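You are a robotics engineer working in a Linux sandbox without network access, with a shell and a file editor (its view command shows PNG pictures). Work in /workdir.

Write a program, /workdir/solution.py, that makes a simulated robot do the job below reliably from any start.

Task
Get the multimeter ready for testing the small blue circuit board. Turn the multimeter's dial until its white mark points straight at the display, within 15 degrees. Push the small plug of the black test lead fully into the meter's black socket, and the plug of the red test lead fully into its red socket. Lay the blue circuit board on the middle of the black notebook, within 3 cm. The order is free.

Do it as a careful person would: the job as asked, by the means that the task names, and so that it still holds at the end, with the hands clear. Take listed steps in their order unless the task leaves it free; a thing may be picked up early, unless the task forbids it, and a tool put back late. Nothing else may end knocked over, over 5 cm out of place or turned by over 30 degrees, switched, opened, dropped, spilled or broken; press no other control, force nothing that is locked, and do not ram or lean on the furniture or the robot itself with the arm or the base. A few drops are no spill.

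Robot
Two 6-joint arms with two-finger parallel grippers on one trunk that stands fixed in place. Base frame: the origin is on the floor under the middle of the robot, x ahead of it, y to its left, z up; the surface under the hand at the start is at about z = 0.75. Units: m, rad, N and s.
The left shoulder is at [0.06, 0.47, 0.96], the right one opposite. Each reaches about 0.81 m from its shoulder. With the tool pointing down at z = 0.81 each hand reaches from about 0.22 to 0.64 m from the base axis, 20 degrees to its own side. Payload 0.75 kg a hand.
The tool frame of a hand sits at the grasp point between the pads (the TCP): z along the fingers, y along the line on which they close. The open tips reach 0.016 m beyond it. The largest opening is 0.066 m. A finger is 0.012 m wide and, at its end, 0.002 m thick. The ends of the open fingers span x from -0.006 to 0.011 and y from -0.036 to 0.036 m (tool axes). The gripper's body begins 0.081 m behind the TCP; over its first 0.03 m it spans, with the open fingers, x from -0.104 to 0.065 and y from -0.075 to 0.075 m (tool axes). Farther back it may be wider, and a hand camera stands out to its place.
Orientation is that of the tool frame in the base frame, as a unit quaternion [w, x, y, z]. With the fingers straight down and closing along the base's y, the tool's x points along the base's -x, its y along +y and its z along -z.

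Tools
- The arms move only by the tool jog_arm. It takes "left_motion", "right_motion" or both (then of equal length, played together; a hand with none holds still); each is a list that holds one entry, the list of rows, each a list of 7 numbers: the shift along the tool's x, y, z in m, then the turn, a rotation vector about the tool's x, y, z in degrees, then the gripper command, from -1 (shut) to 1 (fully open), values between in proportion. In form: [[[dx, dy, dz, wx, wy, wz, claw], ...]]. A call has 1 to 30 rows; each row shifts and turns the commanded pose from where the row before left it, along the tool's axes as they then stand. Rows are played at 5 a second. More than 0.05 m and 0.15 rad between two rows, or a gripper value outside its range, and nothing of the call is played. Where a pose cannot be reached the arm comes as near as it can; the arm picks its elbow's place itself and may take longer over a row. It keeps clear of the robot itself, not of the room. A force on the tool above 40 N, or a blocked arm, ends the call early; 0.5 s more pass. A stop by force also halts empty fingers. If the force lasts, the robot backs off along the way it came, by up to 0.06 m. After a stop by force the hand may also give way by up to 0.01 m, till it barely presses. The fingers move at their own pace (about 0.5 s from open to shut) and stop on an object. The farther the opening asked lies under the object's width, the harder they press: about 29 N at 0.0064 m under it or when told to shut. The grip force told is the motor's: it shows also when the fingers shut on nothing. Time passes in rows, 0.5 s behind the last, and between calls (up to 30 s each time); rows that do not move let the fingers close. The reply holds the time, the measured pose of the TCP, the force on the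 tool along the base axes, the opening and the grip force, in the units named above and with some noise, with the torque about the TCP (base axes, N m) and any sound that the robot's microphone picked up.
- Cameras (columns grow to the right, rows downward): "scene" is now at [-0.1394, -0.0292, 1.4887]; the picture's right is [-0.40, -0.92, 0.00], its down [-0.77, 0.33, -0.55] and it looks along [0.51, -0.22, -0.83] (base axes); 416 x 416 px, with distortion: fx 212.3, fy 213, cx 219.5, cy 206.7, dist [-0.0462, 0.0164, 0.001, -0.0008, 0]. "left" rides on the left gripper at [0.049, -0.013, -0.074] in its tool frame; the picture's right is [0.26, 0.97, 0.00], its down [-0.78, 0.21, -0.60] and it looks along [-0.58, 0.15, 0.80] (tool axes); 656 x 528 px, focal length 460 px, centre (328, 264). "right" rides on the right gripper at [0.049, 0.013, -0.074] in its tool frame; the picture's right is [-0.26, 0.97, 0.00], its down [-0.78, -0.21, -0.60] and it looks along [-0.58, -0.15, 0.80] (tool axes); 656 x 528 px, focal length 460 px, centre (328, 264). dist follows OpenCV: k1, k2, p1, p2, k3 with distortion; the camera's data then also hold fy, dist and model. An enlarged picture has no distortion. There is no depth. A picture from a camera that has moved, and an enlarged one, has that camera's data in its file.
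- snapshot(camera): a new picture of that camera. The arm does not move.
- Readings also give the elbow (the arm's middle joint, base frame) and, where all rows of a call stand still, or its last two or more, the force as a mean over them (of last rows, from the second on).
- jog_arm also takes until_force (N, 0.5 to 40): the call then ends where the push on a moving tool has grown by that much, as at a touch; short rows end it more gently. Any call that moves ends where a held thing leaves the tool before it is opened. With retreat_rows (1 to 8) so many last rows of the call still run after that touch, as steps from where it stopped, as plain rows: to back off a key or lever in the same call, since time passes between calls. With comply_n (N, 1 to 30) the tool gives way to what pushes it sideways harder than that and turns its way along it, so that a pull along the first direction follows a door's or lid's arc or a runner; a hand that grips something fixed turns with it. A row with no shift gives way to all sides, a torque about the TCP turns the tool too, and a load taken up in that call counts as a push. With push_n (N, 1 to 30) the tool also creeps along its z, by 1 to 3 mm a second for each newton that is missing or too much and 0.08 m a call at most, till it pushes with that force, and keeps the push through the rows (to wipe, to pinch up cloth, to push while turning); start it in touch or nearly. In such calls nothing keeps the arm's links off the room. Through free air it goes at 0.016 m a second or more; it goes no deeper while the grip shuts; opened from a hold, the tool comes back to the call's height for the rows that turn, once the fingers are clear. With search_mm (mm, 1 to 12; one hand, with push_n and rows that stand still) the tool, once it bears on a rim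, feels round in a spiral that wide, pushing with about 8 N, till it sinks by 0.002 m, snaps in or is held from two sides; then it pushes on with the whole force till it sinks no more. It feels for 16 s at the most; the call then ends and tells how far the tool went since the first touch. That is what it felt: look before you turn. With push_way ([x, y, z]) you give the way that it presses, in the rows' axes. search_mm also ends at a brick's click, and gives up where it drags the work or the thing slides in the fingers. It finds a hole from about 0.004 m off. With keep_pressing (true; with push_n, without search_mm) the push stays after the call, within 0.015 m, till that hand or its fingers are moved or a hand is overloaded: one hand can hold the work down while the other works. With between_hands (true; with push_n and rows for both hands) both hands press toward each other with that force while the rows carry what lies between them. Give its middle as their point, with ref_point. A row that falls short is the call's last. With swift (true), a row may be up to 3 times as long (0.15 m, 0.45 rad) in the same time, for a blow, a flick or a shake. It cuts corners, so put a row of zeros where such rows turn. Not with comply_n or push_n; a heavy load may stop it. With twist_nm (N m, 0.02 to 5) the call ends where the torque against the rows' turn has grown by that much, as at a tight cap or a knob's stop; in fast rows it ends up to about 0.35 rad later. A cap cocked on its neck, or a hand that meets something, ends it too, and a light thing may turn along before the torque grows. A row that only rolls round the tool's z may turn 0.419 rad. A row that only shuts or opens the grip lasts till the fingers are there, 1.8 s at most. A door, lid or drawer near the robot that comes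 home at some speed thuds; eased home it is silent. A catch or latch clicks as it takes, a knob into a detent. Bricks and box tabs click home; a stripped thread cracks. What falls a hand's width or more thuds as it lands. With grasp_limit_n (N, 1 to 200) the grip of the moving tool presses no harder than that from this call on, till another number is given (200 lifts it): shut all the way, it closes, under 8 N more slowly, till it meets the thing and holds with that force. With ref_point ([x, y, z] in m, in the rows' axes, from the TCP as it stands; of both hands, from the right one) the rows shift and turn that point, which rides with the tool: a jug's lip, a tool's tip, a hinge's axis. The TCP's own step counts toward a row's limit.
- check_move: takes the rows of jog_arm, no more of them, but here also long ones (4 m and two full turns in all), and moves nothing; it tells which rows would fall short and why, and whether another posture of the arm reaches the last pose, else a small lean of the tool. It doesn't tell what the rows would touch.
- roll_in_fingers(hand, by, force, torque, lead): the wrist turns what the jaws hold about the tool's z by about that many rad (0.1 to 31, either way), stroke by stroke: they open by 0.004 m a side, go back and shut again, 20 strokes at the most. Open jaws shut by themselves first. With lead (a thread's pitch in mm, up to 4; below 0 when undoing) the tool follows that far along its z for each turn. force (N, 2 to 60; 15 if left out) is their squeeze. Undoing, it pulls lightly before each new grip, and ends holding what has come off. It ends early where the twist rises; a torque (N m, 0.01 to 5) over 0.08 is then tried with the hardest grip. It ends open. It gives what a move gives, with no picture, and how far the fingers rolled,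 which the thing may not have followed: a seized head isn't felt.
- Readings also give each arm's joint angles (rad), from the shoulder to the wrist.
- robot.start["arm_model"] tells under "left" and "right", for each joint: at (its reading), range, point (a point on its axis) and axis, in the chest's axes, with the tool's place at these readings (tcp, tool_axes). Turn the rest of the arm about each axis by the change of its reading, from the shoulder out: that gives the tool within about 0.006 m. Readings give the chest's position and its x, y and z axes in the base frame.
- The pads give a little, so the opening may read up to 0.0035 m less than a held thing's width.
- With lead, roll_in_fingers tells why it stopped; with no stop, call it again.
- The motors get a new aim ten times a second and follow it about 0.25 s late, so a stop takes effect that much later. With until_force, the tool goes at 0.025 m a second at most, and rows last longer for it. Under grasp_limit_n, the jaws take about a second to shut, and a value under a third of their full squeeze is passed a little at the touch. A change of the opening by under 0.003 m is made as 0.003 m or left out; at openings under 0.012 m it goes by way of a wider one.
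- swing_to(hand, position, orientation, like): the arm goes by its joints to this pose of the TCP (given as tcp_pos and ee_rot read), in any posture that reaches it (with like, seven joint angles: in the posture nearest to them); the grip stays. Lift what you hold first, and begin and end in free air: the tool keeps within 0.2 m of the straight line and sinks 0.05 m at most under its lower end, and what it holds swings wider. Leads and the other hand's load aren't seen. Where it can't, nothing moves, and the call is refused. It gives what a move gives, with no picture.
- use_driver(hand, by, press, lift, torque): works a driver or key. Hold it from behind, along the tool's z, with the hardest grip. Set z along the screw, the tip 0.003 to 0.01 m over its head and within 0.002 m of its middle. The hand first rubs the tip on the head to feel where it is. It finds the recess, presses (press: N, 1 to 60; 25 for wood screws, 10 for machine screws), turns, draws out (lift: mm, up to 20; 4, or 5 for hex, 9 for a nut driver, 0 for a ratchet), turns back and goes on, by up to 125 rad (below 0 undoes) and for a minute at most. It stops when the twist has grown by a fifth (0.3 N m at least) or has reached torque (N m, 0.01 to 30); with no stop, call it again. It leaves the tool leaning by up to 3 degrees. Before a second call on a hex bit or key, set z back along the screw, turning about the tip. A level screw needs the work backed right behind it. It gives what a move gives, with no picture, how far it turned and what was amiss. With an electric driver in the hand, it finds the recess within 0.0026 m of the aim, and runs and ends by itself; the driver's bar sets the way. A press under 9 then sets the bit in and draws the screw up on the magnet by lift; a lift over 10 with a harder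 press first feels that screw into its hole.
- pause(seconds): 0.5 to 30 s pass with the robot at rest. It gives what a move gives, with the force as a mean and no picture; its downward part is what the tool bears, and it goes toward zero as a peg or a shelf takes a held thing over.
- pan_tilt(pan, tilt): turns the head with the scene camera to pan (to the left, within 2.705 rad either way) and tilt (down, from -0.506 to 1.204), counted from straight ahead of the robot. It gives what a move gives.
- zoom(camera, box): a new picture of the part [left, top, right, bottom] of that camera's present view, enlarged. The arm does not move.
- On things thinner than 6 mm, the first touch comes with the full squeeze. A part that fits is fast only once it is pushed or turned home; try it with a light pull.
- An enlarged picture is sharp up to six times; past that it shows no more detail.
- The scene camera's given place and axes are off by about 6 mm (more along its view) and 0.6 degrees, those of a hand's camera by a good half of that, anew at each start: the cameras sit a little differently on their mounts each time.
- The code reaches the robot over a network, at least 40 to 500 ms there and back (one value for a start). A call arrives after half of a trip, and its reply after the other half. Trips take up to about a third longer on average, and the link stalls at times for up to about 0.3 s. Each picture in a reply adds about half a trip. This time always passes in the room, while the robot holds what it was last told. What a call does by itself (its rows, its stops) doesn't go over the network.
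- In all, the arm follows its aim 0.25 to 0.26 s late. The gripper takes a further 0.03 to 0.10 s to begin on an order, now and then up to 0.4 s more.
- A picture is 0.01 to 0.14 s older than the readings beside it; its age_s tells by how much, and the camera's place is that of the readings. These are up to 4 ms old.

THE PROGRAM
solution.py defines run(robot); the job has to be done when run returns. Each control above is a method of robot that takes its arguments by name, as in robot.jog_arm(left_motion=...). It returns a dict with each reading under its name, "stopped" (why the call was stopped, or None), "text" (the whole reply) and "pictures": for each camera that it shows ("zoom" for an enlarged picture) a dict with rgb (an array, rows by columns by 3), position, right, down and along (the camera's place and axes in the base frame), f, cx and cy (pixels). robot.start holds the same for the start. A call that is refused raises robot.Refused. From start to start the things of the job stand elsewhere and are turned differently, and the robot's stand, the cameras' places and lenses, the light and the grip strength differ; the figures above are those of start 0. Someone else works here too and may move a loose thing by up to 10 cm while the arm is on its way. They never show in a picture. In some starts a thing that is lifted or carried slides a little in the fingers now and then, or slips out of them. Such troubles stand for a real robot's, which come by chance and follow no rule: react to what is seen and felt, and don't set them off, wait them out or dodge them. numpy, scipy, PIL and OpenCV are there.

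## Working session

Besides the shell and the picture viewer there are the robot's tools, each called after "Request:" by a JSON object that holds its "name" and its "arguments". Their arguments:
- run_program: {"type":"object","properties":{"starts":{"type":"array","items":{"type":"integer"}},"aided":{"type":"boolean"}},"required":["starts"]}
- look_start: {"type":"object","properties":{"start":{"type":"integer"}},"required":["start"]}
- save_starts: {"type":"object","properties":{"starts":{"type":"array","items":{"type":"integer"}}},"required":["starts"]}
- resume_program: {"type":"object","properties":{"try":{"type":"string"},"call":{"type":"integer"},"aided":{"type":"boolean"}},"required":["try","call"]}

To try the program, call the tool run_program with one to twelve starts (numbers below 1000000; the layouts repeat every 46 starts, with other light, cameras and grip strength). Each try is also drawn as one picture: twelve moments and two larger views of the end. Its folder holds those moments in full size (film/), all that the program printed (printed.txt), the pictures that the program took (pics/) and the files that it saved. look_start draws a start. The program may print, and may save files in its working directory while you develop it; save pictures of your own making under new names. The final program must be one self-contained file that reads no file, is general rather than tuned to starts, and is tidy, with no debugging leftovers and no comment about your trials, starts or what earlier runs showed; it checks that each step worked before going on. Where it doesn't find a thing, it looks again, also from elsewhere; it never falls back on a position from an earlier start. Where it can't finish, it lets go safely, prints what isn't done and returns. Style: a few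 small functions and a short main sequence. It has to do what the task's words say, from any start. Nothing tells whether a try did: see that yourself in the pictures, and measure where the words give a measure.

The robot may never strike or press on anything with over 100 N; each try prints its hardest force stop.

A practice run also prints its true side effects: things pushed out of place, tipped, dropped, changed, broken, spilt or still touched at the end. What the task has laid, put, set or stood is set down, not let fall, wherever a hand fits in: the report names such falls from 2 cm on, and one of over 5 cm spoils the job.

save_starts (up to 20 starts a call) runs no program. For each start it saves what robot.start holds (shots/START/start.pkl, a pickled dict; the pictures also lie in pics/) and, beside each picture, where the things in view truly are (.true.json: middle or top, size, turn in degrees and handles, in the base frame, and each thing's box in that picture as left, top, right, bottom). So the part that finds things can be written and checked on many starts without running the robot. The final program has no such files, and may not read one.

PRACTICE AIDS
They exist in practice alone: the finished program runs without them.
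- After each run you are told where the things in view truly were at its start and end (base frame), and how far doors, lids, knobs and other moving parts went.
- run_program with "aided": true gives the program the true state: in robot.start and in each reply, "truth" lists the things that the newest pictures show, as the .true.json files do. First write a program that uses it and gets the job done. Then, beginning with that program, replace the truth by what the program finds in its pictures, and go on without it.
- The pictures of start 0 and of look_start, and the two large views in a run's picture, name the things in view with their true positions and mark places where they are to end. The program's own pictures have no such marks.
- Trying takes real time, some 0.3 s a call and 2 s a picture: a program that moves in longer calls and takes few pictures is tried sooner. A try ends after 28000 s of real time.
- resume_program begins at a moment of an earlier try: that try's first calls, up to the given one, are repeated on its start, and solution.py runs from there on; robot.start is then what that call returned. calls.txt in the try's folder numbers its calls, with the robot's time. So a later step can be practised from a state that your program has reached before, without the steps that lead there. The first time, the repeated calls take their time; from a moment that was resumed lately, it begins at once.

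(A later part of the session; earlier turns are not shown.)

Request:
{"name": "run_program", "arguments": {"starts": [161,162,163,164,165,166,167,168,169,170,171,54], "aided": true}}

```text
start 161: the program ran to its end; ended at 464 s after 218 calls; force stops 0; side effects: none; picture: runs/077_start161/film.png
truly, at the start (base frame, m): range dial middle [0.269, 0.049, 0.78], turned to 45.0 degrees (shut 0.0, open 270.0); multimeter middle [0.273, 0.048, 0.763], turned -105.0 degrees; test lead plug middle [0.309, 0.163, 0.757], turned -156.0 degrees; salvaged circuit board middle [0.337, -0.051, 0.754], turned -132.0 degrees; notebook middle [0.535, -0.078, 0.756], turned -7.0 degrees; test probe middle [0.291, -0.21, 0.756], turned -90.0 degrees; test probe middle [0.352, 0.24, 0.755], turned -90.0 degrees; spare circuit board middle [0.37, -0.19, 0.754], turned -90.0 degrees; test lead middle [0.35, 0.274, 0.753]; small battery middle [0.479, 0.188, 0.759], turned -78.0 degrees; small battery middle [0.461, 0.246, 0.759], turned -87.0 degrees; case screw middle [0.502, 0.108, 0.756], turned 50.0 degrees; small battery middle [0.495, 0.245, 0.759], turned -91.0 degrees; small battery middle [0.524, 0.189, 0.759], turned -98.0 degrees; case screw middle [0.516, 0.097, 0.756], turned -50.0 degrees; battery tray middle [0.51, 0.22, 0.758], turned -88.0 degrees
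truly, at the end (base frame, m): range dial middle [0.267, 0.057, 0.78], turned to 135.0 degrees (shut 0.0, open 270.0); test lead plug middle [0.215, 0.052, 0.784], turned 74.0 degrees; multimeter middle [0.271, 0.056, 0.763], turned -107.0 degrees; test lead plug middle [0.236, 0.053, 0.784], turned 179.0 degrees; salvaged circuit board middle [0.529, -0.079, 0.767], turned -141.0 degrees; notebook middle [0.535, -0.078, 0.756], turned -7.0 degrees; test lead middle [0.321, 0.256, 0.756]; steel parts dish middle [0.3, -0.43, 0.771], turned -90.0 degrees; test probe middle [0.352, 0.24, 0.755], turned -90.0 degrees; test probe middle [0.291, -0.21, 0.756], turned -89.0 degrees; ruler middle [0.426, -0.31, 0.751], turned -90.0 degrees; spare circuit board middle [0.37, -0.19, 0.754], turned -90.0 degrees; small battery middle [0.461, 0.246, 0.759], turned -87.0 degrees; power resistor middle [0.486, -0.358, 0.758], turned -84.0 degrees; small battery middle [0.495, 0.245, 0.759], turned -91.0 degrees; glass fuse middle [0.492, -0.252, 0.757], turned -98.0 degrees
truly, parts that move: range dial turns from 0 (shut) to 270 (open) degrees: 45 at the start, 44.4 to 135 on the way, 135 at the end
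Trouble: a place is out of the left arm's reach.
All done.
PLAN black 1.65 right flip 180 tilt 2 swing 90
PUSH right 0.045 10 True
PLAN red 0.34 left flip 180 tilt 12 swing 15
PUSH left 0.113 14 True

start 162: the program ran to its end; ended at 380 s after 193 calls; force stops 0; side effects: none; picture: runs/077_start162/film.png
truly, at the start (base frame, m): range dial middle [0.425, 0.03, 0.78], turned to 45.0 degrees (shut 0.0, open 270.0); multimeter middle [0.421, 0.028, 0.763], turned 115.0 degrees; salvaged circuit board middle [0.414, -0.077, 0.754], turned -173.0 degrees; notebook middle [0.617, -0.149, 0.756], turned 98.0 degrees; test lead middle [0.304, 0.122, 0.752]; test probe middle [0.398, 0.19, 0.755], turned -91.0 degrees; test lead middle [0.247, 0.005, 0.723]; small battery middle [0.529, 0.138, 0.759], turned -78.0 degrees; small battery middle [0.511, 0.196, 0.759], turned -87.0 degrees; case screw middle [0.552, 0.057, 0.756], turned 50.0 degrees; case screw middle [0.566, 0.047, 0.756], turned -50.0 degrees; small battery middle [0.545, 0.195, 0.759], turned -91.0 degrees; screw tray middle [0.575, 0.05, 0.756], turned -94.0 degrees; case screw middle [0.579, 0.056, 0.756], turned 5.0 degrees; small battery middle [0.574, 0.139, 0.759], turned -98.0 degrees; battery tray middle [0.56, 0.17, 0.758], turned -88.0 degrees
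truly, at the end (base frame, m): range dial middle [0.427, 0.036, 0.78], turned to 135.0 degrees (shut 0.0, open 270.0); test lead plug middle [0.461, 0.075, 0.784], turned -63.0 degrees; multimeter middle [0.423, 0.034, 0.763], turned 116.0 degrees; test lead plug middle [0.446, 0.061, 0.784], turned 27.0 degrees; salvaged circuit board middle [0.614, -0.143, 0.767], turned -151.0 degrees; notebook middle [0.617, -0.149, 0.756], turned 98.0 degrees; test probe middle [0.342, -0.258, 0.755], turned -88.0 degrees; steel parts dish middle [0.35, -0.48, 0.771], turned -90.0 degrees; test probe middle [0.398, 0.19, 0.755], turned -91.0 degrees; spare circuit board middle [0.42, -0.24, 0.754], turned -90.0 degrees; test lead middle [0.343, 0.134, 0.757]; ruler middle [0.476, -0.36, 0.751], turned -90.0 degrees; small battery middle [0.511, 0.196, 0.759], turned -87.0 degrees; glass fuse middle [0.542, -0.303, 0.757], turned -98.0 degrees; test lead middle [0.279, 0.022, 0.745]; small battery middle [0.545, 0.195, 0.759], turned -91.0 degrees
truly, parts that move: range dial turns from 0 (shut) to 270 (open) degrees: 45 at the start, 45 to 135.3 on the way, 135 at the end
All done.
PLAN black 1.07 left flip 180 tilt 12 swing 90
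PUSH left 0.053 14 True
PLAN red 1.67 left flip 180 tilt 2 swing 0
PUSH left 0.024 10 True

start 163: the program ran to its end; ended at 415 s after 251 calls; force stops 0; side effects: none; picture: runs/077_start163/film.png
truly, at the start (base frame, m): range dial middle [0.372, 0.053, 0.78], turned to 45.0 degrees (shut 0.0, open 270.0); multimeter middle [0.376, 0.053, 0.763], turned -93.0 degrees; test lead plug middle [0.347, 0.137, 0.757], turned 45.0 degrees; salvaged circuit board middle [0.415, -0.043, 0.754], turned -22.0 degrees; notebook middle [0.574, 0.001, 0.756], turned 96.0 degrees; test probe middle [0.341, -0.16, 0.756], turned -90.0 degrees; spare circuit board middle [0.42, -0.14, 0.754], turned -90.0 degrees; test lead middle [0.34, 0.254, 0.752]; test probe middle [0.402, 0.29, 0.755], turned -89.0 degrees; ruler middle [0.476, -0.26, 0.751], turned -90.0 degrees; steel parts dish middle [0.35, -0.38, 0.771], turned -90.0 degrees; glass fuse middle [0.542, -0.203, 0.757], turned -98.0 degrees; small battery middle [0.529, 0.238, 0.759], turned -78.0 degrees; small battery middle [0.511, 0.296, 0.759], turned -87.0 degrees; case screw middle [0.552, 0.157, 0.756], turned 50.0 degrees; blown fuse middle [0.582, -0.204, 0.757], turned -88.0 degrees
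truly, at the end (base frame, m): range dial middle [0.372, 0.062, 0.78], turned to 135.0 degrees (shut 0.0, open 270.0); test lead plug middle [0.318, 0.051, 0.784], turned -3.0 degrees; multimeter middle [0.376, 0.062, 0.763], turned -93.0 degrees; test lead plug middle [0.339, 0.055, 0.784], turned -109.0 degrees; salvaged circuit board middle [0.567, 0.005, 0.767], turned -45.0 degrees; notebook middle [0.574, 0.001, 0.756], turned 96.0 degrees; steel parts dish middle [0.35, -0.38, 0.771], turned -90.0 degrees; test lead middle [0.343, 0.252, 0.756]; test probe middle [0.402, 0.29, 0.755], turned -89.0 degrees; test probe middle [0.342, -0.16, 0.755], turned -89.0 degrees; ruler middle [0.476, -0.26, 0.751], turned -90.0 degrees; small battery middle [0.511, 0.296, 0.759], turned -87.0 degrees; spare circuit board middle [0.42, -0.14, 0.754], turned -90.0 degrees; small battery middle [0.529, 0.238, 0.759], turned -78.0 degrees; power resistor middle [0.536, -0.308, 0.758], turned -84.0 degrees; small battery middle [0.545, 0.295, 0.759], turned -91.0 degrees
truly, parts that move: range dial turns from 0 (shut) to 270 (open) degrees: 45 at the start, 44.4 to 135 on the way, 135 at the end
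Trouble: the blue board is not where it was seen.
Trouble: the left arm was stopped: stopped in row 6 (left hand): the held thing left the tool; the commanded pose is now the measured one.
All done.
STOP left [ 3.2 -5.4  0. ] 0.035 stopped in row 6 (left hand
PLAN red 0.56 left flip 180 tilt 12 swing 75
PUSH left 0.107 18 True
PLAN black 0.75 left flip 0 tilt 2 swing 0
PUSH left 0.067 18 True

start 164: the program ran to its end; ended at 458 s after 204 calls; force stops 0; side effects: none; picture: runs/077_start164/film.png
truly, at the start (base frame, m): range dial middle [0.36, 0.013, 0.78], turned to 45.0 degrees (shut 0.0, open 270.0); multimeter middle [0.359, 0.017, 0.763], turned 20.0 degrees; test lead plug middle [0.291, 0.174, 0.757], turned -65.0 degrees; salvaged circuit board middle [0.344, -0.12, 0.754], turned -148.0 degrees; notebook middle [0.585, -0.087, 0.756], turned 71.0 degrees; spare circuit board middle [0.37, -0.19, 0.754], turned -90.0 degrees; test probe middle [0.291, -0.21, 0.756], turned -90.0 degrees; test lead middle [0.285, -0.047, 0.757]; glass fuse middle [0.492, -0.253, 0.757], turned -98.0 degrees; ruler middle [0.426, -0.31, 0.751], turned -90.0 degrees; blown fuse middle [0.532, -0.254, 0.757], turned -88.0 degrees; glass fuse middle [0.572, -0.255, 0.757], turned -78.0 degrees; test probe middle [0.35, 0.24, 0.756], turned -90.0 degrees; small battery middle [0.479, 0.188, 0.759], turned -78.0 degrees; parts tray middle [0.535, -0.32, 0.758], turned -92.0 degrees; case screw middle [0.502, 0.107, 0.756], turned 50.0 degrees
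truly, at the end (base frame, m): range dial middle [0.359, 0.011, 0.78], turned to 135.0 degrees (shut 0.0, open 270.0); test lead plug middle [0.382, -0.033, 0.784], turned 33.0 degrees; multimeter middle [0.357, 0.015, 0.763], turned 19.0 degrees; test lead plug middle [0.38, -0.012, 0.784], turned -56.0 degrees; salvaged circuit board middle [0.577, -0.087, 0.767], turned -144.0 degrees; notebook middle [0.585, -0.087, 0.756], turned 71.0 degrees; steel parts dish middle [0.3, -0.43, 0.771], turned -90.0 degrees; test probe middle [0.291, -0.21, 0.756], turned -90.0 degrees; test probe middle [0.352, 0.24, 0.755], turned -89.0 degrees; test lead middle [0.351, 0.229, 0.758]; ruler middle [0.426, -0.31, 0.751], turned -90.0 degrees; spare circuit board middle [0.37, -0.19, 0.754], turned -90.0 degrees; small battery middle [0.461, 0.246, 0.759], turned -87.0 degrees; power resistor middle [0.486, -0.358, 0.758], turned -84.0 degrees; glass fuse middle [0.492, -0.253, 0.757], turned -98.0 degrees; small battery middle [0.495, 0.245, 0.759], turned -91.0 degrees
truly, parts that move: range dial turns from 0 (shut) to 270 (open) degrees: 45 at the start, 44.7 to 135 on the way, 135 at the end
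All done.
PLAN black 1.75 right flip 0 tilt -22 swing -75
PUSH right 0.11 10 True
PLAN red 0.47 left flip 180 tilt 12 swing 15
PUSH left 0.045 10 True

start 165: the program ran to its end; ended at 371 s after 199 calls; force stops 0; side effects: none; picture: runs/077_start165/film.png
truly, at the start (base frame, m): range dial middle [0.418, -0.029, 0.78], turned to 45.0 degrees (shut 0.0, open 270.0); multimeter middle [0.422, -0.028, 0.763], turned -81.0 degrees; salvaged circuit board middle [0.32, -0.13, 0.754], turned -160.0 degrees; notebook middle [0.61, -0.116, 0.756], turned 93.0 degrees; test probe middle [0.342, -0.259, 0.755], turned -89.0 degrees; test lead middle [0.341, 0.137, 0.752]; spare circuit board middle [0.42, -0.24, 0.754], turned -90.0 degrees; test probe middle [0.402, 0.19, 0.755], turned -90.0 degrees; ruler middle [0.476, -0.36, 0.751], turned -90.0 degrees; glass fuse middle [0.542, -0.302, 0.757], turned -98.0 degrees; test lead middle [0.243, -0.083, 0.743]; small battery middle [0.529, 0.138, 0.759], turned -78.0 degrees; case screw middle [0.552, 0.058, 0.756], turned 50.0 degrees; small battery middle [0.511, 0.196, 0.759], turned -87.0 degrees; steel parts dish middle [0.35, -0.48, 0.771], turned -90.0 degrees; case screw middle [0.566, 0.047, 0.756], turned -50.0 degrees
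truly, at the end (base frame, m): range dial middle [0.418, -0.032, 0.78], turned to 135.0 degrees (shut 0.0, open 270.0); test lead plug middle [0.368, -0.056, 0.784], turned 26.0 degrees; multimeter middle [0.422, -0.031, 0.763], turned -80.0 degrees; test lead plug middle [0.387, -0.046, 0.784], turned -89.0 degrees; salvaged circuit board middle [0.615, -0.108, 0.767], turned -150.0 degrees; notebook middle [0.61, -0.116, 0.756], turned 93.0 degrees; test probe middle [0.342, -0.26, 0.755], turned -90.0 degrees; steel parts dish middle [0.35, -0.48, 0.771], turned -90.0 degrees; spare circuit board middle [0.42, -0.24, 0.754], turned -90.0 degrees; test probe middle [0.402, 0.19, 0.755], turned -90.0 degrees; test lead middle [0.348, 0.139, 0.756]; ruler middle [0.476, -0.36, 0.751], turned -90.0 degrees; test lead middle [0.317, -0.066, 0.764]; small battery middle [0.511, 0.196, 0.759], turned -87.0 degrees; glass fuse middle [0.542, -0.302, 0.757], turned -98.0 degrees; power resistor middle [0.536, -0.408, 0.758], turned -84.0 degrees
truly, parts that move: range dial turns from 0 (shut) to 270 (open) degrees: 45 at the start, 44.5 to 135 on the way, 135 at the end
All done.
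PLAN red 1.38 right flip 180 tilt 2 swing 90
PUSH right 0.04 14 True
PLAN black 0.33 right flip 180 tilt 12 swing 15
PUSH right 0.103 6 True

start 166: the program ran to its end; ended at 364 s after 204 calls; force stops 0; side effects: none; picture: runs/077_start166/film.png
truly, at the start (base frame, m): range dial middle [0.373, -0.062, 0.78], turned to 45.0 degrees (shut 0.0, open 270.0); multimeter middle [0.377, -0.062, 0.763], turned -95.0 degrees; salvaged circuit board middle [0.401, -0.149, 0.754], turned -53.0 degrees; notebook middle [0.671, -0.138, 0.756], turned -4.0 degrees; test lead middle [0.33, 0.186, 0.752]; test probe middle [0.398, 0.19, 0.755], turned -90.0 degrees; spare circuit board middle [0.42, -0.24, 0.754], turned -90.0 degrees; test lead middle [0.243, -0.01, 0.741]; test probe middle [0.342, -0.26, 0.755], turned -90.0 degrees; small battery middle [0.529, 0.138, 0.759], turned -78.0 degrees; small battery middle [0.511, 0.196, 0.759], turned -87.0 degrees; ruler middle [0.476, -0.36, 0.751], turned -90.0 degrees; glass fuse middle [0.542, -0.303, 0.757], turned -98.0 degrees; case screw middle [0.552, 0.057, 0.756], turned 50.0 degrees; small battery middle [0.545, 0.195, 0.759], turned -91.0 degrees; case screw middle [0.566, 0.047, 0.756], turned -50.0 degrees
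truly, at the end (base frame, m): range dial middle [0.369, -0.064, 0.78], turned to 135.0 degrees (shut 0.0, open 270.0); test lead plug middle [0.315, -0.076, 0.784], turned 14.0 degrees; multimeter middle [0.373, -0.065, 0.763], turned -94.0 degrees; test lead plug middle [0.335, -0.07, 0.784], turned -94.0 degrees; salvaged circuit board middle [0.667, -0.133, 0.767], turned -60.0 degrees; notebook middle [0.671, -0.138, 0.756], turned -4.0 degrees; test probe middle [0.342, -0.26, 0.755], turned -90.0 degrees; steel parts dish middle [0.35, -0.48, 0.771], turned -90.0 degrees; test lead middle [0.341, 0.175, 0.754]; spare circuit board middle [0.42, -0.24, 0.754], turned -90.0 degrees; test probe middle [0.398, 0.19, 0.755], turned -90.0 degrees; ruler middle [0.476, -0.36, 0.751], turned -90.0 degrees; small battery middle [0.511, 0.196, 0.759], turned -87.0 degrees; glass fuse middle [0.542, -0.303, 0.757], turned -98.0 degrees; power resistor middle [0.536, -0.408, 0.758], turned -84.0 degrees; small battery middle [0.545, 0.195, 0.759], turned -91.0 degrees
truly, parts that move: range dial turns from 0 (shut) to 270 (open) degrees: 45 at the start, 44.1 to 135.1 on the way, 135 at the end
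All done.
PLAN black 0.33 right flip 180 tilt 12 swing 15
PUSH right 0.134 18 True
PLAN red 2.32 right flip 180 tilt 12 swing 90
PUSH right 0.07 14 True

start 167: the program ran to its end; ended at 476 s after 252 calls; force stops 0; side effects: none; picture: runs/077_start167/film.png
truly, at the start (base frame, m): range dial middle [0.29, 0.093, 0.78], turned to 45.0 degrees (shut 0.0, open 270.0); multimeter middle [0.293, 0.096, 0.763], turned -48.0 degrees; test lead plug middle [0.369, 0.184, 0.757], turned -175.0 degrees; salvaged circuit board middle [0.25, -0.046, 0.754], turned -97.0 degrees; notebook middle [0.582, -0.019, 0.756], turned 175.0 degrees; spare circuit board middle [0.37, -0.14, 0.754], turned -90.0 degrees; glass fuse middle [0.492, -0.203, 0.757], turned -98.0 degrees; test probe middle [0.29, -0.16, 0.756], turned -90.0 degrees; blown fuse middle [0.532, -0.204, 0.757], turned -88.0 degrees; ruler middle [0.426, -0.26, 0.751], turned -90.0 degrees; glass fuse middle [0.572, -0.205, 0.757], turned -78.0 degrees; parts tray middle [0.535, -0.27, 0.758], turned -92.0 degrees; power resistor middle [0.486, -0.308, 0.758], turned -84.0 degrees; test probe middle [0.352, 0.29, 0.755], turned -90.0 degrees; test lead middle [0.371, 0.295, 0.754]; small battery middle [0.479, 0.238, 0.759], turned -78.0 degrees
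truly, at the end (base frame, m): range dial middle [0.286, 0.097, 0.78], turned to 135.0 degrees (shut 0.0, open 270.0); test lead plug middle [0.256, 0.05, 0.784], turned 56.0 degrees; multimeter middle [0.289, 0.1, 0.763], turned -49.0 degrees; test lead plug middle [0.274, 0.068, 0.784], turned -141.0 degrees; salvaged circuit board middle [0.58, -0.012, 0.767], turned -138.0 degrees; notebook middle [0.581, -0.02, 0.756], turned 175.0 degrees; steel parts dish middle [0.3, -0.38, 0.771], turned -90.0 degrees; test lead middle [0.345, 0.272, 0.756]; test probe middle [0.352, 0.29, 0.755], turned -90.0 degrees; test probe middle [0.297, -0.157, 0.755], turned -93.0 degrees; ruler middle [0.426, -0.26, 0.751], turned -90.0 degrees; small battery middle [0.461, 0.296, 0.759], turned -87.0 degrees; spare circuit board middle [0.37, -0.14, 0.754], turned -90.0 degrees; power resistor middle [0.486, -0.308, 0.758], turned -84.0 degrees; small battery middle [0.479, 0.238, 0.759], turned -78.0 degrees; small battery middle [0.495, 0.295, 0.759], turned -91.0 degrees
truly, parts that move: range dial turns from 0 (shut) to 270 (open) degrees: 45 at the start, 44.3 to 135.5 on the way, 135 at the end
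Trouble: the right arm was stopped: stopped in row 13 (right hand): the held thing left the tool; the commanded pose is now the measured one.
All done.
PLAN black 0.42 right flip 180 tilt 12 swing 15
PUSH right 0.079 18 True
PLAN red 0.2 left flip 180 tilt 12 swing 0
PUSH left 0.14 10 True
STOP right [-1.7 -2.5 -0.5] 0.104 stopped in row 13 (right h

start 168: the program ran to its end; ended at 418 s after 224 calls; force stops 0; side effects: none; picture: runs/077_start168/film.png
truly, at the start (base frame, m): range dial middle [0.319, 0.011, 0.78], turned to 45.0 degrees (shut 0.0, open 270.0); multimeter middle [0.315, 0.011, 0.763], turned 84.0 degrees; test lead plug middle [0.298, 0.101, 0.757], turned 167.0 degrees; salvaged circuit board middle [0.374, -0.101, 0.754], turned -84.0 degrees; notebook middle [0.569, -0.165, 0.756], turned -86.0 degrees; spare circuit board middle [0.37, -0.24, 0.754], turned -90.0 degrees; test probe middle [0.29, -0.26, 0.756], turned -90.0 degrees; ruler middle [0.426, -0.36, 0.751], turned -90.0 degrees; glass fuse middle [0.492, -0.303, 0.757], turned -98.0 degrees; blown fuse middle [0.532, -0.304, 0.757], turned -88.0 degrees; test probe middle [0.352, 0.19, 0.755], turned -90.0 degrees; test lead middle [0.351, 0.199, 0.753]; parts tray middle [0.535, -0.37, 0.758], turned -92.0 degrees; glass fuse middle [0.572, -0.305, 0.757], turned -78.0 degrees; steel parts dish middle [0.3, -0.48, 0.771], turned -90.0 degrees; power resistor middle [0.53, -0.41, 0.758], turned -89.0 degrees
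truly, at the end (base frame, m): range dial middle [0.319, 0.013, 0.78], turned to 135.0 degrees (shut 0.0, open 270.0); test lead plug middle [0.367, 0.016, 0.784], turned 79.0 degrees; multimeter middle [0.315, 0.014, 0.763], turned 83.0 degrees; test lead plug middle [0.349, 0.027, 0.784], turned -38.0 degrees; salvaged circuit board middle [0.567, -0.167, 0.767], turned -60.0 degrees; notebook middle [0.569, -0.165, 0.756], turned -86.0 degrees; test probe middle [0.291, -0.26, 0.755], turned -86.0 degrees; spare circuit board middle [0.37, -0.24, 0.754], turned -90.0 degrees; test probe middle [0.352, 0.19, 0.755], turned -90.0 degrees; test lead middle [0.351, 0.196, 0.754]; steel parts dish middle [0.3, -0.48, 0.771], turned -90.0 degrees; ruler middle [0.426, -0.36, 0.751], turned -90.0 degrees; small battery middle [0.461, 0.196, 0.759], turned -87.0 degrees; glass fuse middle [0.492, -0.303, 0.757], turned -98.0 degrees; power resistor middle [0.486, -0.408, 0.758], turned -84.0 degrees; test lead middle [0.206, -0.097, 0.729]
truly, parts that move: range dial turns from 0 (shut) to 270 (open) degrees: 45 at the start, 44.8 to 135 on the way, 135 at the end; computer power button slides from 0 (shut) to 2 (open) mm: -0 at the start, -0 to -0 on the way, -0 at the end
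All done.
PLAN red 0.45 left flip 180 tilt 12 swing -30
PUSH left 0.095 30 True
PLAN black 0.0 right flip 0 tilt 12 swing None
STOPOVER
PLAN black 2.2 right flip 180 tilt 12 swing -90
PUSH right 0.035 14 True

start 169: the program ran to its end; ended at 407 s after 212 calls; force stops 0; side effects: none; picture: runs/077_start169/film.png
truly, at the start (base frame, m): range dial middle [0.445, 0.0, 0.78], turned to 45.0 degrees (shut 0.0, open 270.0); test lead plug middle [0.367, -0.088, 0.757], turned -158.0 degrees; multimeter middle [0.445, 0.004, 0.763], turned 1.0 degrees; test lead plug middle [0.401, -0.087, 0.757], turned 75.0 degrees; salvaged circuit board middle [0.389, -0.163, 0.754], turned -116.0 degrees; notebook middle [0.627, -0.144, 0.756], turned -74.0 degrees; spare circuit board middle [0.42, -0.24, 0.754], turned -90.0 degrees; test probe middle [0.342, -0.26, 0.755], turned -90.0 degrees; test lead middle [0.358, 0.093, 0.752]; ruler middle [0.476, -0.36, 0.751], turned -90.0 degrees; glass fuse middle [0.542, -0.303, 0.757], turned -98.0 degrees; test probe middle [0.402, 0.19, 0.756], turned -90.0 degrees; blown fuse middle [0.582, -0.304, 0.757], turned -88.0 degrees; power resistor middle [0.536, -0.408, 0.758], turned -84.0 degrees; parts tray middle [0.585, -0.37, 0.758], turned -92.0 degrees; steel parts dish middle [0.35, -0.48, 0.771], turned -90.0 degrees
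truly, at the end (base frame, m): range dial middle [0.447, -0.004, 0.78], turned to 135.0 degrees (shut 0.0, open 270.0); test lead plug middle [0.461, -0.058, 0.784], turned 90.0 degrees; multimeter middle [0.447, 0.0, 0.763], turned 0.0 degrees; test lead plug middle [0.455, -0.038, 0.784], turned 2.0 degrees; salvaged circuit board middle [0.63, -0.143, 0.767], turned -151.0 degrees; notebook middle [0.627, -0.144, 0.756], turned -74.0 degrees; test probe middle [0.342, -0.26, 0.755], turned -89.0 degrees; steel parts dish middle [0.35, -0.48, 0.771], turned -90.0 degrees; test probe middle [0.401, 0.19, 0.756], turned -90.0 degrees; spare circuit board middle [0.42, -0.24, 0.754], turned -90.0 degrees; ruler middle [0.476, -0.36, 0.751], turned -90.0 degrees; test lead middle [0.367, 0.101, 0.755]; test lead middle [0.273, -0.071, 0.734]; small battery middle [0.511, 0.196, 0.759], turned -87.0 degrees; glass fuse middle [0.542, -0.303, 0.757], turned -98.0 degrees; power resistor middle [0.536, -0.408, 0.758], turned -84.0 degrees
truly, parts that move: range dial turns from 0 (shut) to 270 (open) degrees: 45 at the start, 44.3 to 135.6 on the way, 135 at the end
All done.
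PLAN red 1.32 right flip 180 tilt 32 swing 90
PUSH right 0.068 6 True
PLAN black 0.0 right flip 0 tilt 12 swing None
STOPOVER
PLAN black 0.79 right flip 180 tilt 22 swing 0
PUSH right 0.057 6 True

start 170: the program ran to its end; ended at 1366 s after 591 calls; force stops 0; side effects: none; picture: runs/077_start170/film.png
truly, at the start (base frame, m): range dial middle [0.371, 0.037, 0.78], turned to 45.0 degrees (shut 0.0, open 270.0); test lead plug middle [0.436, -0.148, 0.757], turned 33.0 degrees; multimeter middle [0.37, 0.033, 0.763], turned 162.0 degrees; salvaged circuit board middle [0.445, -0.091, 0.754], turned 40.0 degrees; notebook middle [0.646, -0.135, 0.756], turned -178.0 degrees; test probe middle [0.342, -0.26, 0.755], turned -90.0 degrees; spare circuit board middle [0.42, -0.24, 0.754], turned -90.0 degrees; test lead middle [0.344, 0.171, 0.756]; test probe middle [0.402, 0.19, 0.755], turned -90.0 degrees; ruler middle [0.476, -0.36, 0.751], turned -90.0 degrees; test lead middle [0.278, -0.046, 0.747]; glass fuse middle [0.542, -0.303, 0.757], turned -98.0 degrees; small battery middle [0.529, 0.138, 0.759], turned -78.0 degrees; small battery middle [0.511, 0.196, 0.759], turned -87.0 degrees; case screw middle [0.552, 0.057, 0.756], turned 50.0 degrees; small battery middle [0.545, 0.195, 0.759], turned -91.0 degrees
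truly, at the end (base frame, m): range dial middle [0.369, 0.044, 0.78], turned to 135.0 degrees (shut 0.0, open 270.0); test lead plug middle [0.371, 0.099, 0.784], turned -102.0 degrees; multimeter middle [0.368, 0.04, 0.763], turned 163.0 degrees; test lead plug middle [0.361, 0.077, 0.784], turned 42.0 degrees; salvaged circuit board middle [0.641, -0.132, 0.767], turned 30.0 degrees; notebook middle [0.646, -0.135, 0.756], turned -178.0 degrees; test probe middle [0.338, -0.26, 0.755], turned -91.0 degrees; test lead middle [0.342, 0.176, 0.758]; steel parts dish middle [0.35, -0.48, 0.771], turned -90.0 degrees; spare circuit board middle [0.42, -0.24, 0.754], turned -90.0 degrees; test probe middle [0.402, 0.19, 0.755], turned -90.0 degrees; ruler middle [0.476, -0.36, 0.751], turned -90.0 degrees; glass fuse middle [0.542, -0.303, 0.757], turned -98.0 degrees; power resistor middle [0.536, -0.408, 0.758], turned -84.0 degrees; test lead middle [0.284, -0.008, 0.761]; blown fuse middle [0.582, -0.304, 0.757], turned -88.0 degrees
truly, parts that move: range dial turns from 0 (shut) to 270 (open) degrees: 45 at the start, 44.3 to 135 on the way, 135 at the end
Trouble: the plug is not in the fingers.
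Trouble: the plug is not in the fingers.
Trouble: the plug is not in the fingers.
Trouble: the plug is not in the fingers.
Trouble: the plug is not in the fingers.
Trouble: the plug is not in the fingers.
Trouble: the plug is not in the fingers.
Trouble: the plug is not in the fingers.
Trouble: the plug is not in the fingers.
Trouble: the plug is not in the fingers.
Trouble: the right arm was stopped: stopped in row 4 (right hand): the held thing left the tool; the commanded pose is now the measured one.
Trouble: the plug is not in the fingers.
All done.
PLAN red 0.94 left flip 0 tilt -22 swing -30
PUSH left 0.072 6 False
PUSH left 0.124 6 False
PUSH left 0.168 6 False
STOPOVER
PLAN red 0.29 left flip 180 tilt 12 swing -30
PUSH left 0.079 10 True
STOP right [2.7 1.6 1. ] 0.111 stopped in row 4 (right hand)
PUSH left 0.049 10 True

start 171: the program ran to its end; ended at 416 s after 196 calls; force stops 0; side effects: none; picture: runs/077_start171/film.png
truly, at the start (base frame, m): range dial middle [0.413, 0.017, 0.78], turned to 45.0 degrees (shut 0.0, open 270.0); multimeter middle [0.414, 0.021, 0.763], turned -20.0 degrees; salvaged circuit board middle [0.377, -0.169, 0.754], turned -171.0 degrees; notebook middle [0.628, -0.13, 0.756], turned -80.0 degrees; spare circuit board middle [0.42, -0.24, 0.754], turned -90.0 degrees; test probe middle [0.341, -0.26, 0.755], turned -90.0 degrees; ruler middle [0.476, -0.36, 0.751], turned -90.0 degrees; glass fuse middle [0.542, -0.303, 0.757], turned -98.0 degrees; test lead middle [0.321, 0.141, 0.752]; power resistor middle [0.536, -0.408, 0.758], turned -84.0 degrees; blown fuse middle [0.582, -0.304, 0.757], turned -88.0 degrees; steel parts dish middle [0.35, -0.48, 0.771], turned -90.0 degrees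; test lead middle [0.25, 0.002, 0.739]; parts tray middle [0.585, -0.37, 0.758], turned -92.0 degrees; power resistor middle [0.58, -0.41, 0.758], turned -89.0 degrees; test probe middle [0.402, 0.19, 0.755], turned -90.0 degrees
truly, at the end (base frame, m): range dial middle [0.413, 0.016, 0.78], turned to 135.0 degrees (shut 0.0, open 270.0); test lead plug middle [0.406, -0.038, 0.784], turned 41.0 degrees; multimeter middle [0.414, 0.02, 0.763], turned -19.0 degrees; test lead plug middle [0.413, -0.015, 0.784], turned -78.0 degrees; salvaged circuit board middle [0.623, -0.131, 0.767], turned -146.0 degrees; notebook middle [0.628, -0.13, 0.756], turned -80.0 degrees; test probe middle [0.341, -0.26, 0.755], turned -90.0 degrees; steel parts dish middle [0.35, -0.48, 0.771], turned -90.0 degrees; spare circuit board middle [0.42, -0.24, 0.754], turned -90.0 degrees; test probe middle [0.402, 0.19, 0.755], turned -90.0 degrees; test lead middle [0.349, 0.146, 0.756]; ruler middle [0.476, -0.36, 0.751], turned -90.0 degrees; small battery middle [0.511, 0.196, 0.759], turned -87.0 degrees; glass fuse middle [0.542, -0.303, 0.757], turned -98.0 degrees; power resistor middle [0.536, -0.408, 0.758], turned -84.0 degrees; test lead middle [0.273, -0.016, 0.745]
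truly, parts that move: range dial turns from 0 (shut) to 270 (open) degrees: 45 at the start, 44.5 to 135.2 on the way, 135 at the end
All done.
PLAN black 1.16 right flip 180 tilt 2 swing -30
PUSH right 0.036 18 True
PLAN red 2.04 left flip 180 tilt 12 swing 30
PUSH left 0.017 10 True

start 54: the program ran to its end; ended at 775 s after 316 calls; force stops 0; side effects: none; picture: runs/077_start54/film.png
truly, at the start (base frame, m): range dial middle [0.352, 0.066, 0.78], turned to 45.0 degrees (shut 0.0, open 270.0); test lead plug middle [0.384, -0.009, 0.757], turned 13.0 degrees; multimeter middle [0.348, 0.067, 0.763], turned 82.0 degrees; salvaged circuit board middle [0.291, -0.024, 0.754], turned -119.0 degrees; notebook middle [0.574, 0.005, 0.756], turned 92.0 degrees; test probe middle [0.398, 0.29, 0.755], turned -90.0 degrees; test lead middle [0.291, 0.249, 0.741]; test probe middle [0.342, -0.16, 0.755], turned -89.0 degrees; small battery middle [0.511, 0.296, 0.759], turned -87.0 degrees; spare circuit board middle [0.42, -0.14, 0.754], turned -90.0 degrees; small battery middle [0.529, 0.238, 0.759], turned -78.0 degrees; test lead middle [0.26, 0.084, 0.752]; small battery middle [0.545, 0.295, 0.759], turned -91.0 degrees; case screw middle [0.552, 0.157, 0.756], turned 50.0 degrees; battery tray middle [0.56, 0.27, 0.758], turned -88.0 degrees; small battery middle [0.574, 0.239, 0.759], turned -98.0 degrees
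truly, at the end (base frame, m): range dial middle [0.349, 0.07, 0.78], turned to 135.0 degrees (shut 0.0, open 270.0); test lead plug middle [0.401, 0.073, 0.784], turned 114.0 degrees; multimeter middle [0.345, 0.07, 0.763], turned 83.0 degrees; test lead plug middle [0.379, 0.08, 0.784], turned -6.0 degrees; salvaged circuit board middle [0.566, 0.007, 0.767], turned -45.0 degrees; notebook middle [0.574, 0.005, 0.756], turned 92.0 degrees; steel parts dish middle [0.35, -0.38, 0.771], turned -90.0 degrees; test lead middle [0.318, 0.228, 0.757]; test probe middle [0.398, 0.29, 0.755], turned -90.0 degrees; test probe middle [0.337, -0.142, 0.755], turned -79.0 degrees; test lead middle [0.31, 0.073, 0.77]; ruler middle [0.476, -0.26, 0.751], turned -90.0 degrees; spare circuit board middle [0.42, -0.14, 0.754], turned -90.0 degrees; small battery middle [0.511, 0.296, 0.759], turned -87.0 degrees; power resistor middle [0.536, -0.308, 0.758], turned -84.0 degrees; small battery middle [0.529, 0.238, 0.759], turned -78.0 degrees
truly, parts that move: range dial turns from 0 (shut) to 270 (open) degrees: 45 at the start, 44.8 to 135 on the way, 135 at the end
Trouble: the red plug was not found.
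Trouble: the red plug was not found.
Trouble: the red plug was not found.
All done.
PLAN black 1.2 left flip 0 tilt 12 swing -60
PUSH left 0.108 18 True
PLAN red 0.32 left flip 0 tilt 2 swing 0
PUSH left 0.075 14 True
```

```bash
cd /workdir && grep -n "PLAN\|TROUBLE\|PUSH\|SWEEP\|STOP\|plug shut\|see plug\|SEATED" runs/077_start170/log.txt | cut -c1-190 | head -120
```

```text
69:PLAN leads 1 0.04 False 0.018
70:PLAN board right 0.044 0.045 [446.9 -94.1 767.5] yaw -140.0 z [ 0.198  0.166 -0.966] [ 634.4 -140.5  780.5] yaw -150.2 z [ 0.51   0.293 -0.809]
93:see plug red 1.21 [252.3  61.  750.5] yaw -14.6 z [ 0.012 -0.008  1.   ] 0
94:see plug red 1.22 [252.3  61.  750.8] yaw -14.5 z [ 0.011 -0.009  1.   ] 0
95:see plug red 0.57 [247.5  54.3 755.3] yaw -23.0 z [0.443 0.858 0.259] -74
96:see plug red 0.89 [258.8  59.6 764.7] yaw -15.8 z [-0.092  0.141 -0.986] -174
102:see plug black 1.39 [ 442.4 -147.2  750.6] yaw -147.8 z [-0.088 -0.104  0.991] -2
106:see plug red 1.28 [253.4  61.8 750.4] yaw -15.1 z [-0.078 -0.019  0.997] 2
107:see plug red 1.18 [252.2  61.8 750.9] yaw -14.7 z [ 0.006 -0.02   1.   ] 1
108:see plug red 0.35 [251.1  51.1 754.3] yaw -14.1 z [0.242 0.968 0.062] -86
109:see plug red 1.41 [252.1  61.5 767.8] yaw -15.2 z [ 0.086  0.006 -0.996] -178
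111:PLAN red 0.94 left flip 0 tilt -22 swing -30
113:see plug red 1.45 [253.6  61.9 750.7] yaw -15.8 z [-0.032 -0.065  0.997] 4
116:see plug red 1.67 [253.7  62.4 750.5] yaw -16.0 z [-0.028 -0.082  0.996] 5
119:plug shut None [261.   60.6 770.3] yaw 163.7 z [-0.358  0.106 -0.928] [-0.6  2.5  5.7] [0.01, 0.07, 0.03] 0.0077 33.4 []
147:PUSH left 0.072 6 False
180:PUSH left 0.124 6 False
216:PUSH left 0.168 6 False
226:STOPOVER
235:SWEEP -0.001 0.0 [ 26.  -31.2  15.7] yaw -90.0 z [ 0.  0. -1.]
249:see plug red 1.32 [270.1  -2.5 753.7] yaw 62.2 z [-0.528  0.241  0.815] -35
251:PLAN red 0.29 left flip 180 tilt 12 swing -30
253:see plug red 1.79 [270.7   1.  753. ] yaw 62.7 z [-0.532  0.246  0.81 ] -36
257:see plug red 1.88 [271.    1.3 753. ] yaw 62.7 z [-0.512  0.227  0.829] -34
261:plug shut None [269.5   1.2 774. ] yaw 61.9 z [-0.069 -0.157 -0.985] [-0.2  3.1  6.1] [0.17, 0.15, 0.01] 0.0085 33.1 []
290:PUSH left 0.079 10 True
299:SEATED red 1.9 [ 0.  -0.3  0.5  0.2  0.3 -1.2]
303:see plug black 0.09 [ 413.9 -136.6  749.8] yaw 168.3 z [ 0.165 -0.064  0.984] -2
304:see plug black 0.16 [ 426.  -137.5  754.8] yaw 169.6 z [-0.7    0.315  0.641] 11
305:see plug black 0.38 [ 404.6 -130.6  752.9] yaw 74.3 z [ 0.947 -0.236  0.216] 77
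306:see plug black 1.29 [ 413.4 -122.6  757.7] yaw 169.2 z [-0.265 -0.694 -0.669] -133
308:PLAN hand black right 6.16 flip 12 [360. -60. 815.] yaw 30.0 z [-0.321  0.557  0.766]
311:see plug black 1.12 [ 412.6 -123.2  760.8] yaw 165.7 z [-0.015 -0.771 -0.636] -131
315:see plug black 1.28 [ 411.2 -121.3  762.4] yaw 165.5 z [-0.18  -0.852 -0.492] -120
319:plug shut None [ 396.5 -124.8  773.4] yaw 165.1 z [ 0.205 -0.039 -0.978] [ 7.   8.4 -4.7] [-0.37, 0.2, -0.05] 0.0 25.6 []
320:TROUBLE the plug is not in the fingers 
326:see plug black 0.56 [ 413.3 -128.2  749.4] yaw -172.9 z [0.198 0.144 0.969] 7
327:see plug black 1.49 [ 417.7 -121.4  754.8] yaw 152.9 z [-0.467 -0.877  0.114] -83
329:PLAN hand black right 5.9 flip 12 [360. -60. 815.] yaw 30.0 z [-0.321  0.557  0.766]
332:see plug black 1.52 [ 418.  -120.3  756.4] yaw 152.5 z [-0.462 -0.881  0.096] -85
335:see plug black 2.0 [ 416.5 -119.5  757.4] yaw 152.0 z [-0.466 -0.881  0.085] -85
338:plug shut None [ 398.8 -122.4  769.8] yaw 152.5 z [ 0.183 -0.097 -0.978] [-4.2 -2.4  4.6] [-0.42, 0.19, -0.05] 0.0 25.0 []
339:TROUBLE the plug is not in the fingers 
345:see plug black 0.45 [ 410.9 -123.   750.4] yaw 165.6 z [-0.11   0.057  0.992] 2
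346:see plug black 0.48 [ 416.8 -125.4  752.6] yaw 172.6 z [-0.547  0.219  0.808] 8
347:see plug black 1.01 [ 419.2 -122.1  754. ] yaw 152.0 z [-0.472 -0.88   0.057] -87
348:see plug black 1.11 [ 418.8 -121.4  755.9] yaw 154.5 z [-0.411 -0.905 -0.109] -96
350:PLAN hand black right 5.96 flip 12 [360. -60. 815.] yaw 30.0 z [-0.321  0.557  0.766]
353:see plug black 1.57 [ 416.8 -119.9  758.4] yaw 152.5 z [-0.461 -0.887  0.032] -88
357:see plug black 2.02 [ 416.4 -119.8  757.9] yaw 151.9 z [-0.471 -0.881  0.042] -88
362:plug shut None [ 398.1 -122.6  769.1] yaw 152.5 z [ 0.181 -0.099 -0.978] [ -8.8 -10.1   3. ] [0.28, -0.24, 0.07] 0.0 25.7 []
363:TROUBLE the plug is not in the fingers 
369:see plug black 0.88 [ 413.1 -133.3  751. ] yaw -172.2 z [0.005 0.606 0.796] 37
370:see plug black 0.88 [ 413.1 -133.3  751.1] yaw -172.1 z [0.006 0.608 0.794] 37
371:see plug black 1.31 [ 417.1 -121.7  756.1] yaw 152.8 z [-0.457 -0.889  0.003] -90
373:PLAN hand black right 5.91 flip 12 [360. -60. 815.] yaw 30.0 z [-0.321  0.557  0.766]
376:see plug black 1.44 [ 417.7 -120.7  757.2] yaw 152.4 z [-0.464 -0.886  0.01 ] -89
379:see plug black 1.95 [ 416.5 -120.   758. ] yaw 151.6 z [-0.475 -0.88   0.022] -89
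383:plug shut None [ 398.2 -122.4  769.2] yaw 152.4 z [ 0.184 -0.099 -0.978] [-0.5  1.6  5.1] [-0.28, 0.19, -0.06] 0.0 23.6 []
384:TROUBLE the plug is not in the fingers 
390:see plug black 0.45 [ 413.2 -127.   750.4] yaw 54.3 z [-0.28   0.1    0.955] -17
391:see plug black 0.57 [ 413.3 -135.3  751.7] yaw 160.3 z [0.18  0.759 0.625] 51
392:see plug black 1.28 [ 418.6 -123.2  754.2] yaw 153.3 z [-0.445 -0.895 -0.043] -92
393:see plug black 1.28 [ 418.5 -123.   755.1] yaw 154.0 z [-0.423 -0.898 -0.121] -97
395:PLAN hand black right 5.95 flip 12 [360. -60. 815.] yaw 30.0 z [-0.321  0.557  0.766]
398:see plug black 1.33 [ 417.8 -121.   755.8] yaw 152.3 z [-0.465 -0.885  0.014] -89
402:see plug black 1.88 [ 416.7 -120.4  756.6] yaw 151.6 z [-0.473 -0.881  0.025] -89
405:plug shut None [ 399.4 -123.4  770.3] yaw 151.8 z [ 0.183 -0.098 -0.978] [-3.3 -4.3  3.4] [0.06, -0.06, 0.03] 0.0 25.1 []
406:TROUBLE the plug is not in the fingers 
412:see plug black 0.4 [ 408.6 -131.1  749.4] yaw 162.2 z [-0.034  0.191  0.981] 10
413:see plug black 0.57 [ 404.3 -125.6  754.6] yaw 45.2 z [ 0.644 -0.464  0.609] 52
414:see plug black 1.15 [ 418.3 -122.2  754.8] yaw 152.5 z [-0.462 -0.887  0.002] -90
415:see plug black 1.13 [ 417.5 -122.3  758.2] yaw 150.5 z [-0.396 -0.869 -0.296] -108
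417:PLAN hand black right 5.92 flip 12 [360. -60. 815.] yaw 30.0 z [-0.321  0.557  0.766]
420:see plug black 1.33 [ 417.7 -121.1  755.7] yaw 152.1 z [-0.468 -0.884  0.01 ] -89
425:see plug black 1.81 [ 416.8 -120.5  756.5] yaw 152.0 z [-0.469 -0.883  0.014] -89
428:plug shut None [ 399.8 -123.5  769.5] yaw 151.5 z [ 0.183 -0.098 -0.978] [ -9.7 -13.    2.5] [0.32, -0.29, 0.12] 0.0 25.4 []
429:TROUBLE the plug is not in the fingers 
435:see plug black 0.52 [ 415.3 -133.8  751.4] yaw 145.8 z [-0.502  0.17   0.848] -8
436:see plug black 0.56 [ 416.2 -131.9  751.8] yaw 149.3 z [-0.555  0.058  0.83 ] -13
437:see plug black 1.19 [ 417.8 -122.8  754.5] yaw 152.0 z [-0.469 -0.883 -0.   ] -90
438:see plug black 1.09 [ 417.6 -123.8  757.3] yaw 157.5 z [-0.445 -0.675 -0.588] -127
440:PLAN hand black right 5.91 flip 12 [360. -60. 815.] yaw 30.0 z [-0.321  0.557  0.766]
443:see plug black 1.36 [ 417.1 -120.   757.4] yaw 152.1 z [-0.468 -0.884  0.005] -90
447:see plug black 1.77 [ 416.5 -120.1  757. ] yaw 151.6 z [-0.475 -0.88   0.003] -90
450:plug shut None [ 398.2 -123.2  769.2] yaw 151.8 z [ 0.182 -0.098 -0.978] [2.9 3.9 4. ] [-0.34, 0.25, -0.1] 0.0 25.8 []
451:TROUBLE the plug is not in the fingers 
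457:see plug black 0.44 [ 411.6 -125.4  750.6] yaw 154.7 z [-0.1    0.165  0.981] 6
458:see plug black 0.67 [ 405.8 -126.   752.1] yaw 58.9 z [ 0.757 -0.308  0.576] 54
459:see plug black 1.13 [ 420.7 -120.9  754.7] yaw 152.0 z [-0.469 -0.883 -0.009] -90
460:see plug black 1.17 [ 420.7 -120.9  754.8] yaw 153.4 z [-0.433 -0.895 -0.102] -96
462:PLAN hand black right 5.97 flip 12 [360. -60. 815.] yaw 30.0 z [-0.321  0.557  0.766]
465:see plug black 1.4 [ 418.7 -119.1  757. ] yaw 151.7 z [-0.474 -0.88   0.007] -90
469:see plug black 1.88 [ 418.2 -119.   756.8] yaw 150.7 z [-0.487 -0.873  0.021] -89
472:plug shut None [ 400.9 -120.7  770.9] yaw 150.8 z [ 0.183 -0.1   -0.978] [ -8.6 -10.    4.1] [0.18, -0.23, 0.04] 0.0 26.1 []
473:TROUBLE the plug is not in the fingers 
488:SEATED red 1.76 [ 0.1 -0.3  0.9  0.2  0.3 -1.5]
492:see plug black 0.4 [ 410.1 -126.   750. ] yaw 170.1 z [0.047 0.032 0.998] 2
493:see plug black 0.68 [ 404.6 -124.9  756.8] yaw 51.4 z [ 0.749 -0.46   0.477] 61
494:see plug black 1.32 [ 419.9 -120.8  754.9] yaw 151.6 z [-0.475 -0.88  -0.003] -90
496:PLAN hand black right 6.18 flip 12 [360. -60. 815.] yaw 30.0 z [-0.321  0.557  0.766]
499:see plug black 1.3 [ 419.4 -119.6  755.8] yaw 151.1 z [-0.482 -0.876  0.012] -89
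503:see plug black 1.82 [ 418.2 -119.2  756.4] yaw 150.7 z [-0.488 -0.873  0.017] -89
508:plug shut None [ 401.1 -121.9  769.1] yaw 151.3 z [ 0.182 -0.105 -0.978] [-7.5 -8.6  3.2] [0.16, -0.17, 0.05] 0.0 26.0 []
509:TROUBLE the plug is not in the fingers 
515:see plug black 0.5 [ 414.7 -130.5  750.1] yaw 148.5 z [-0.344  0.084  0.935] -6
516:see plug black 1.44 [ 419.3 -121.6  754.7] yaw 151.1 z [-0.484 -0.875  0.009] -89
518:PLAN hand black right 5.91 flip 12 [360. -60. 815.] yaw 30.0 z [-0.321  0.557  0.766]
521:see plug black 1.31 [ 419.4 -119.9  755.7] yaw 151.2 z [-0.481 -0.877  0.007] -90
525:see plug black 1.88 [ 418.4 -119.3  756.7] yaw 150.8 z [-0.488 -0.873  0.01 ] -89
528:plug shut None [ 401.1 -121.1  769. ] yaw 151.1 z [ 0.185 -0.097 -0.978] [-3.1 -4.3  2.1] [0.35, -0.27, 0.11] 0.0 25.8 []
529:TROUBLE the plug is not in the fingers 
535:see plug black 0.48 [ 418.  -125.8  749.9] yaw 169.7 z [-0.147  0.205  0.968] 10
536:see plug black 0.48 [ 415.6 -126.4  752.1] yaw 163.4 z [-0.398  0.307  0.864] 10
537:see plug black 1.12 [ 420.6 -121.1  754.6] yaw 152.4 z [-0.46  -0.887 -0.042] -92
538:see plug black 1.15 [ 420.5 -121.1  754.8] yaw 152.8 z [-0.45  -0.89  -0.068] -94
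540:PLAN hand black right 5.96 flip 12 [360. -60. 815.] yaw 30.0 z [-0.321  0.557  0.766]
543:see plug black 1.35 [ 419.1 -119.8  756.2] yaw 151.4 z [-0.478 -0.878  0.008] -90
547:see plug black 1.85 [ 418.3 -119.3  756.7] yaw 150.8 z [-0.486 -0.874  0.015] -89
552:plug shut None [ 400.  -122.4  767.9] yaw 150.5 z [ 0.173 -0.102 -0.98 ] [-6.  -8.6  2. ] [0.31, -0.24, 0.05] 0.0059 33.0 []
```

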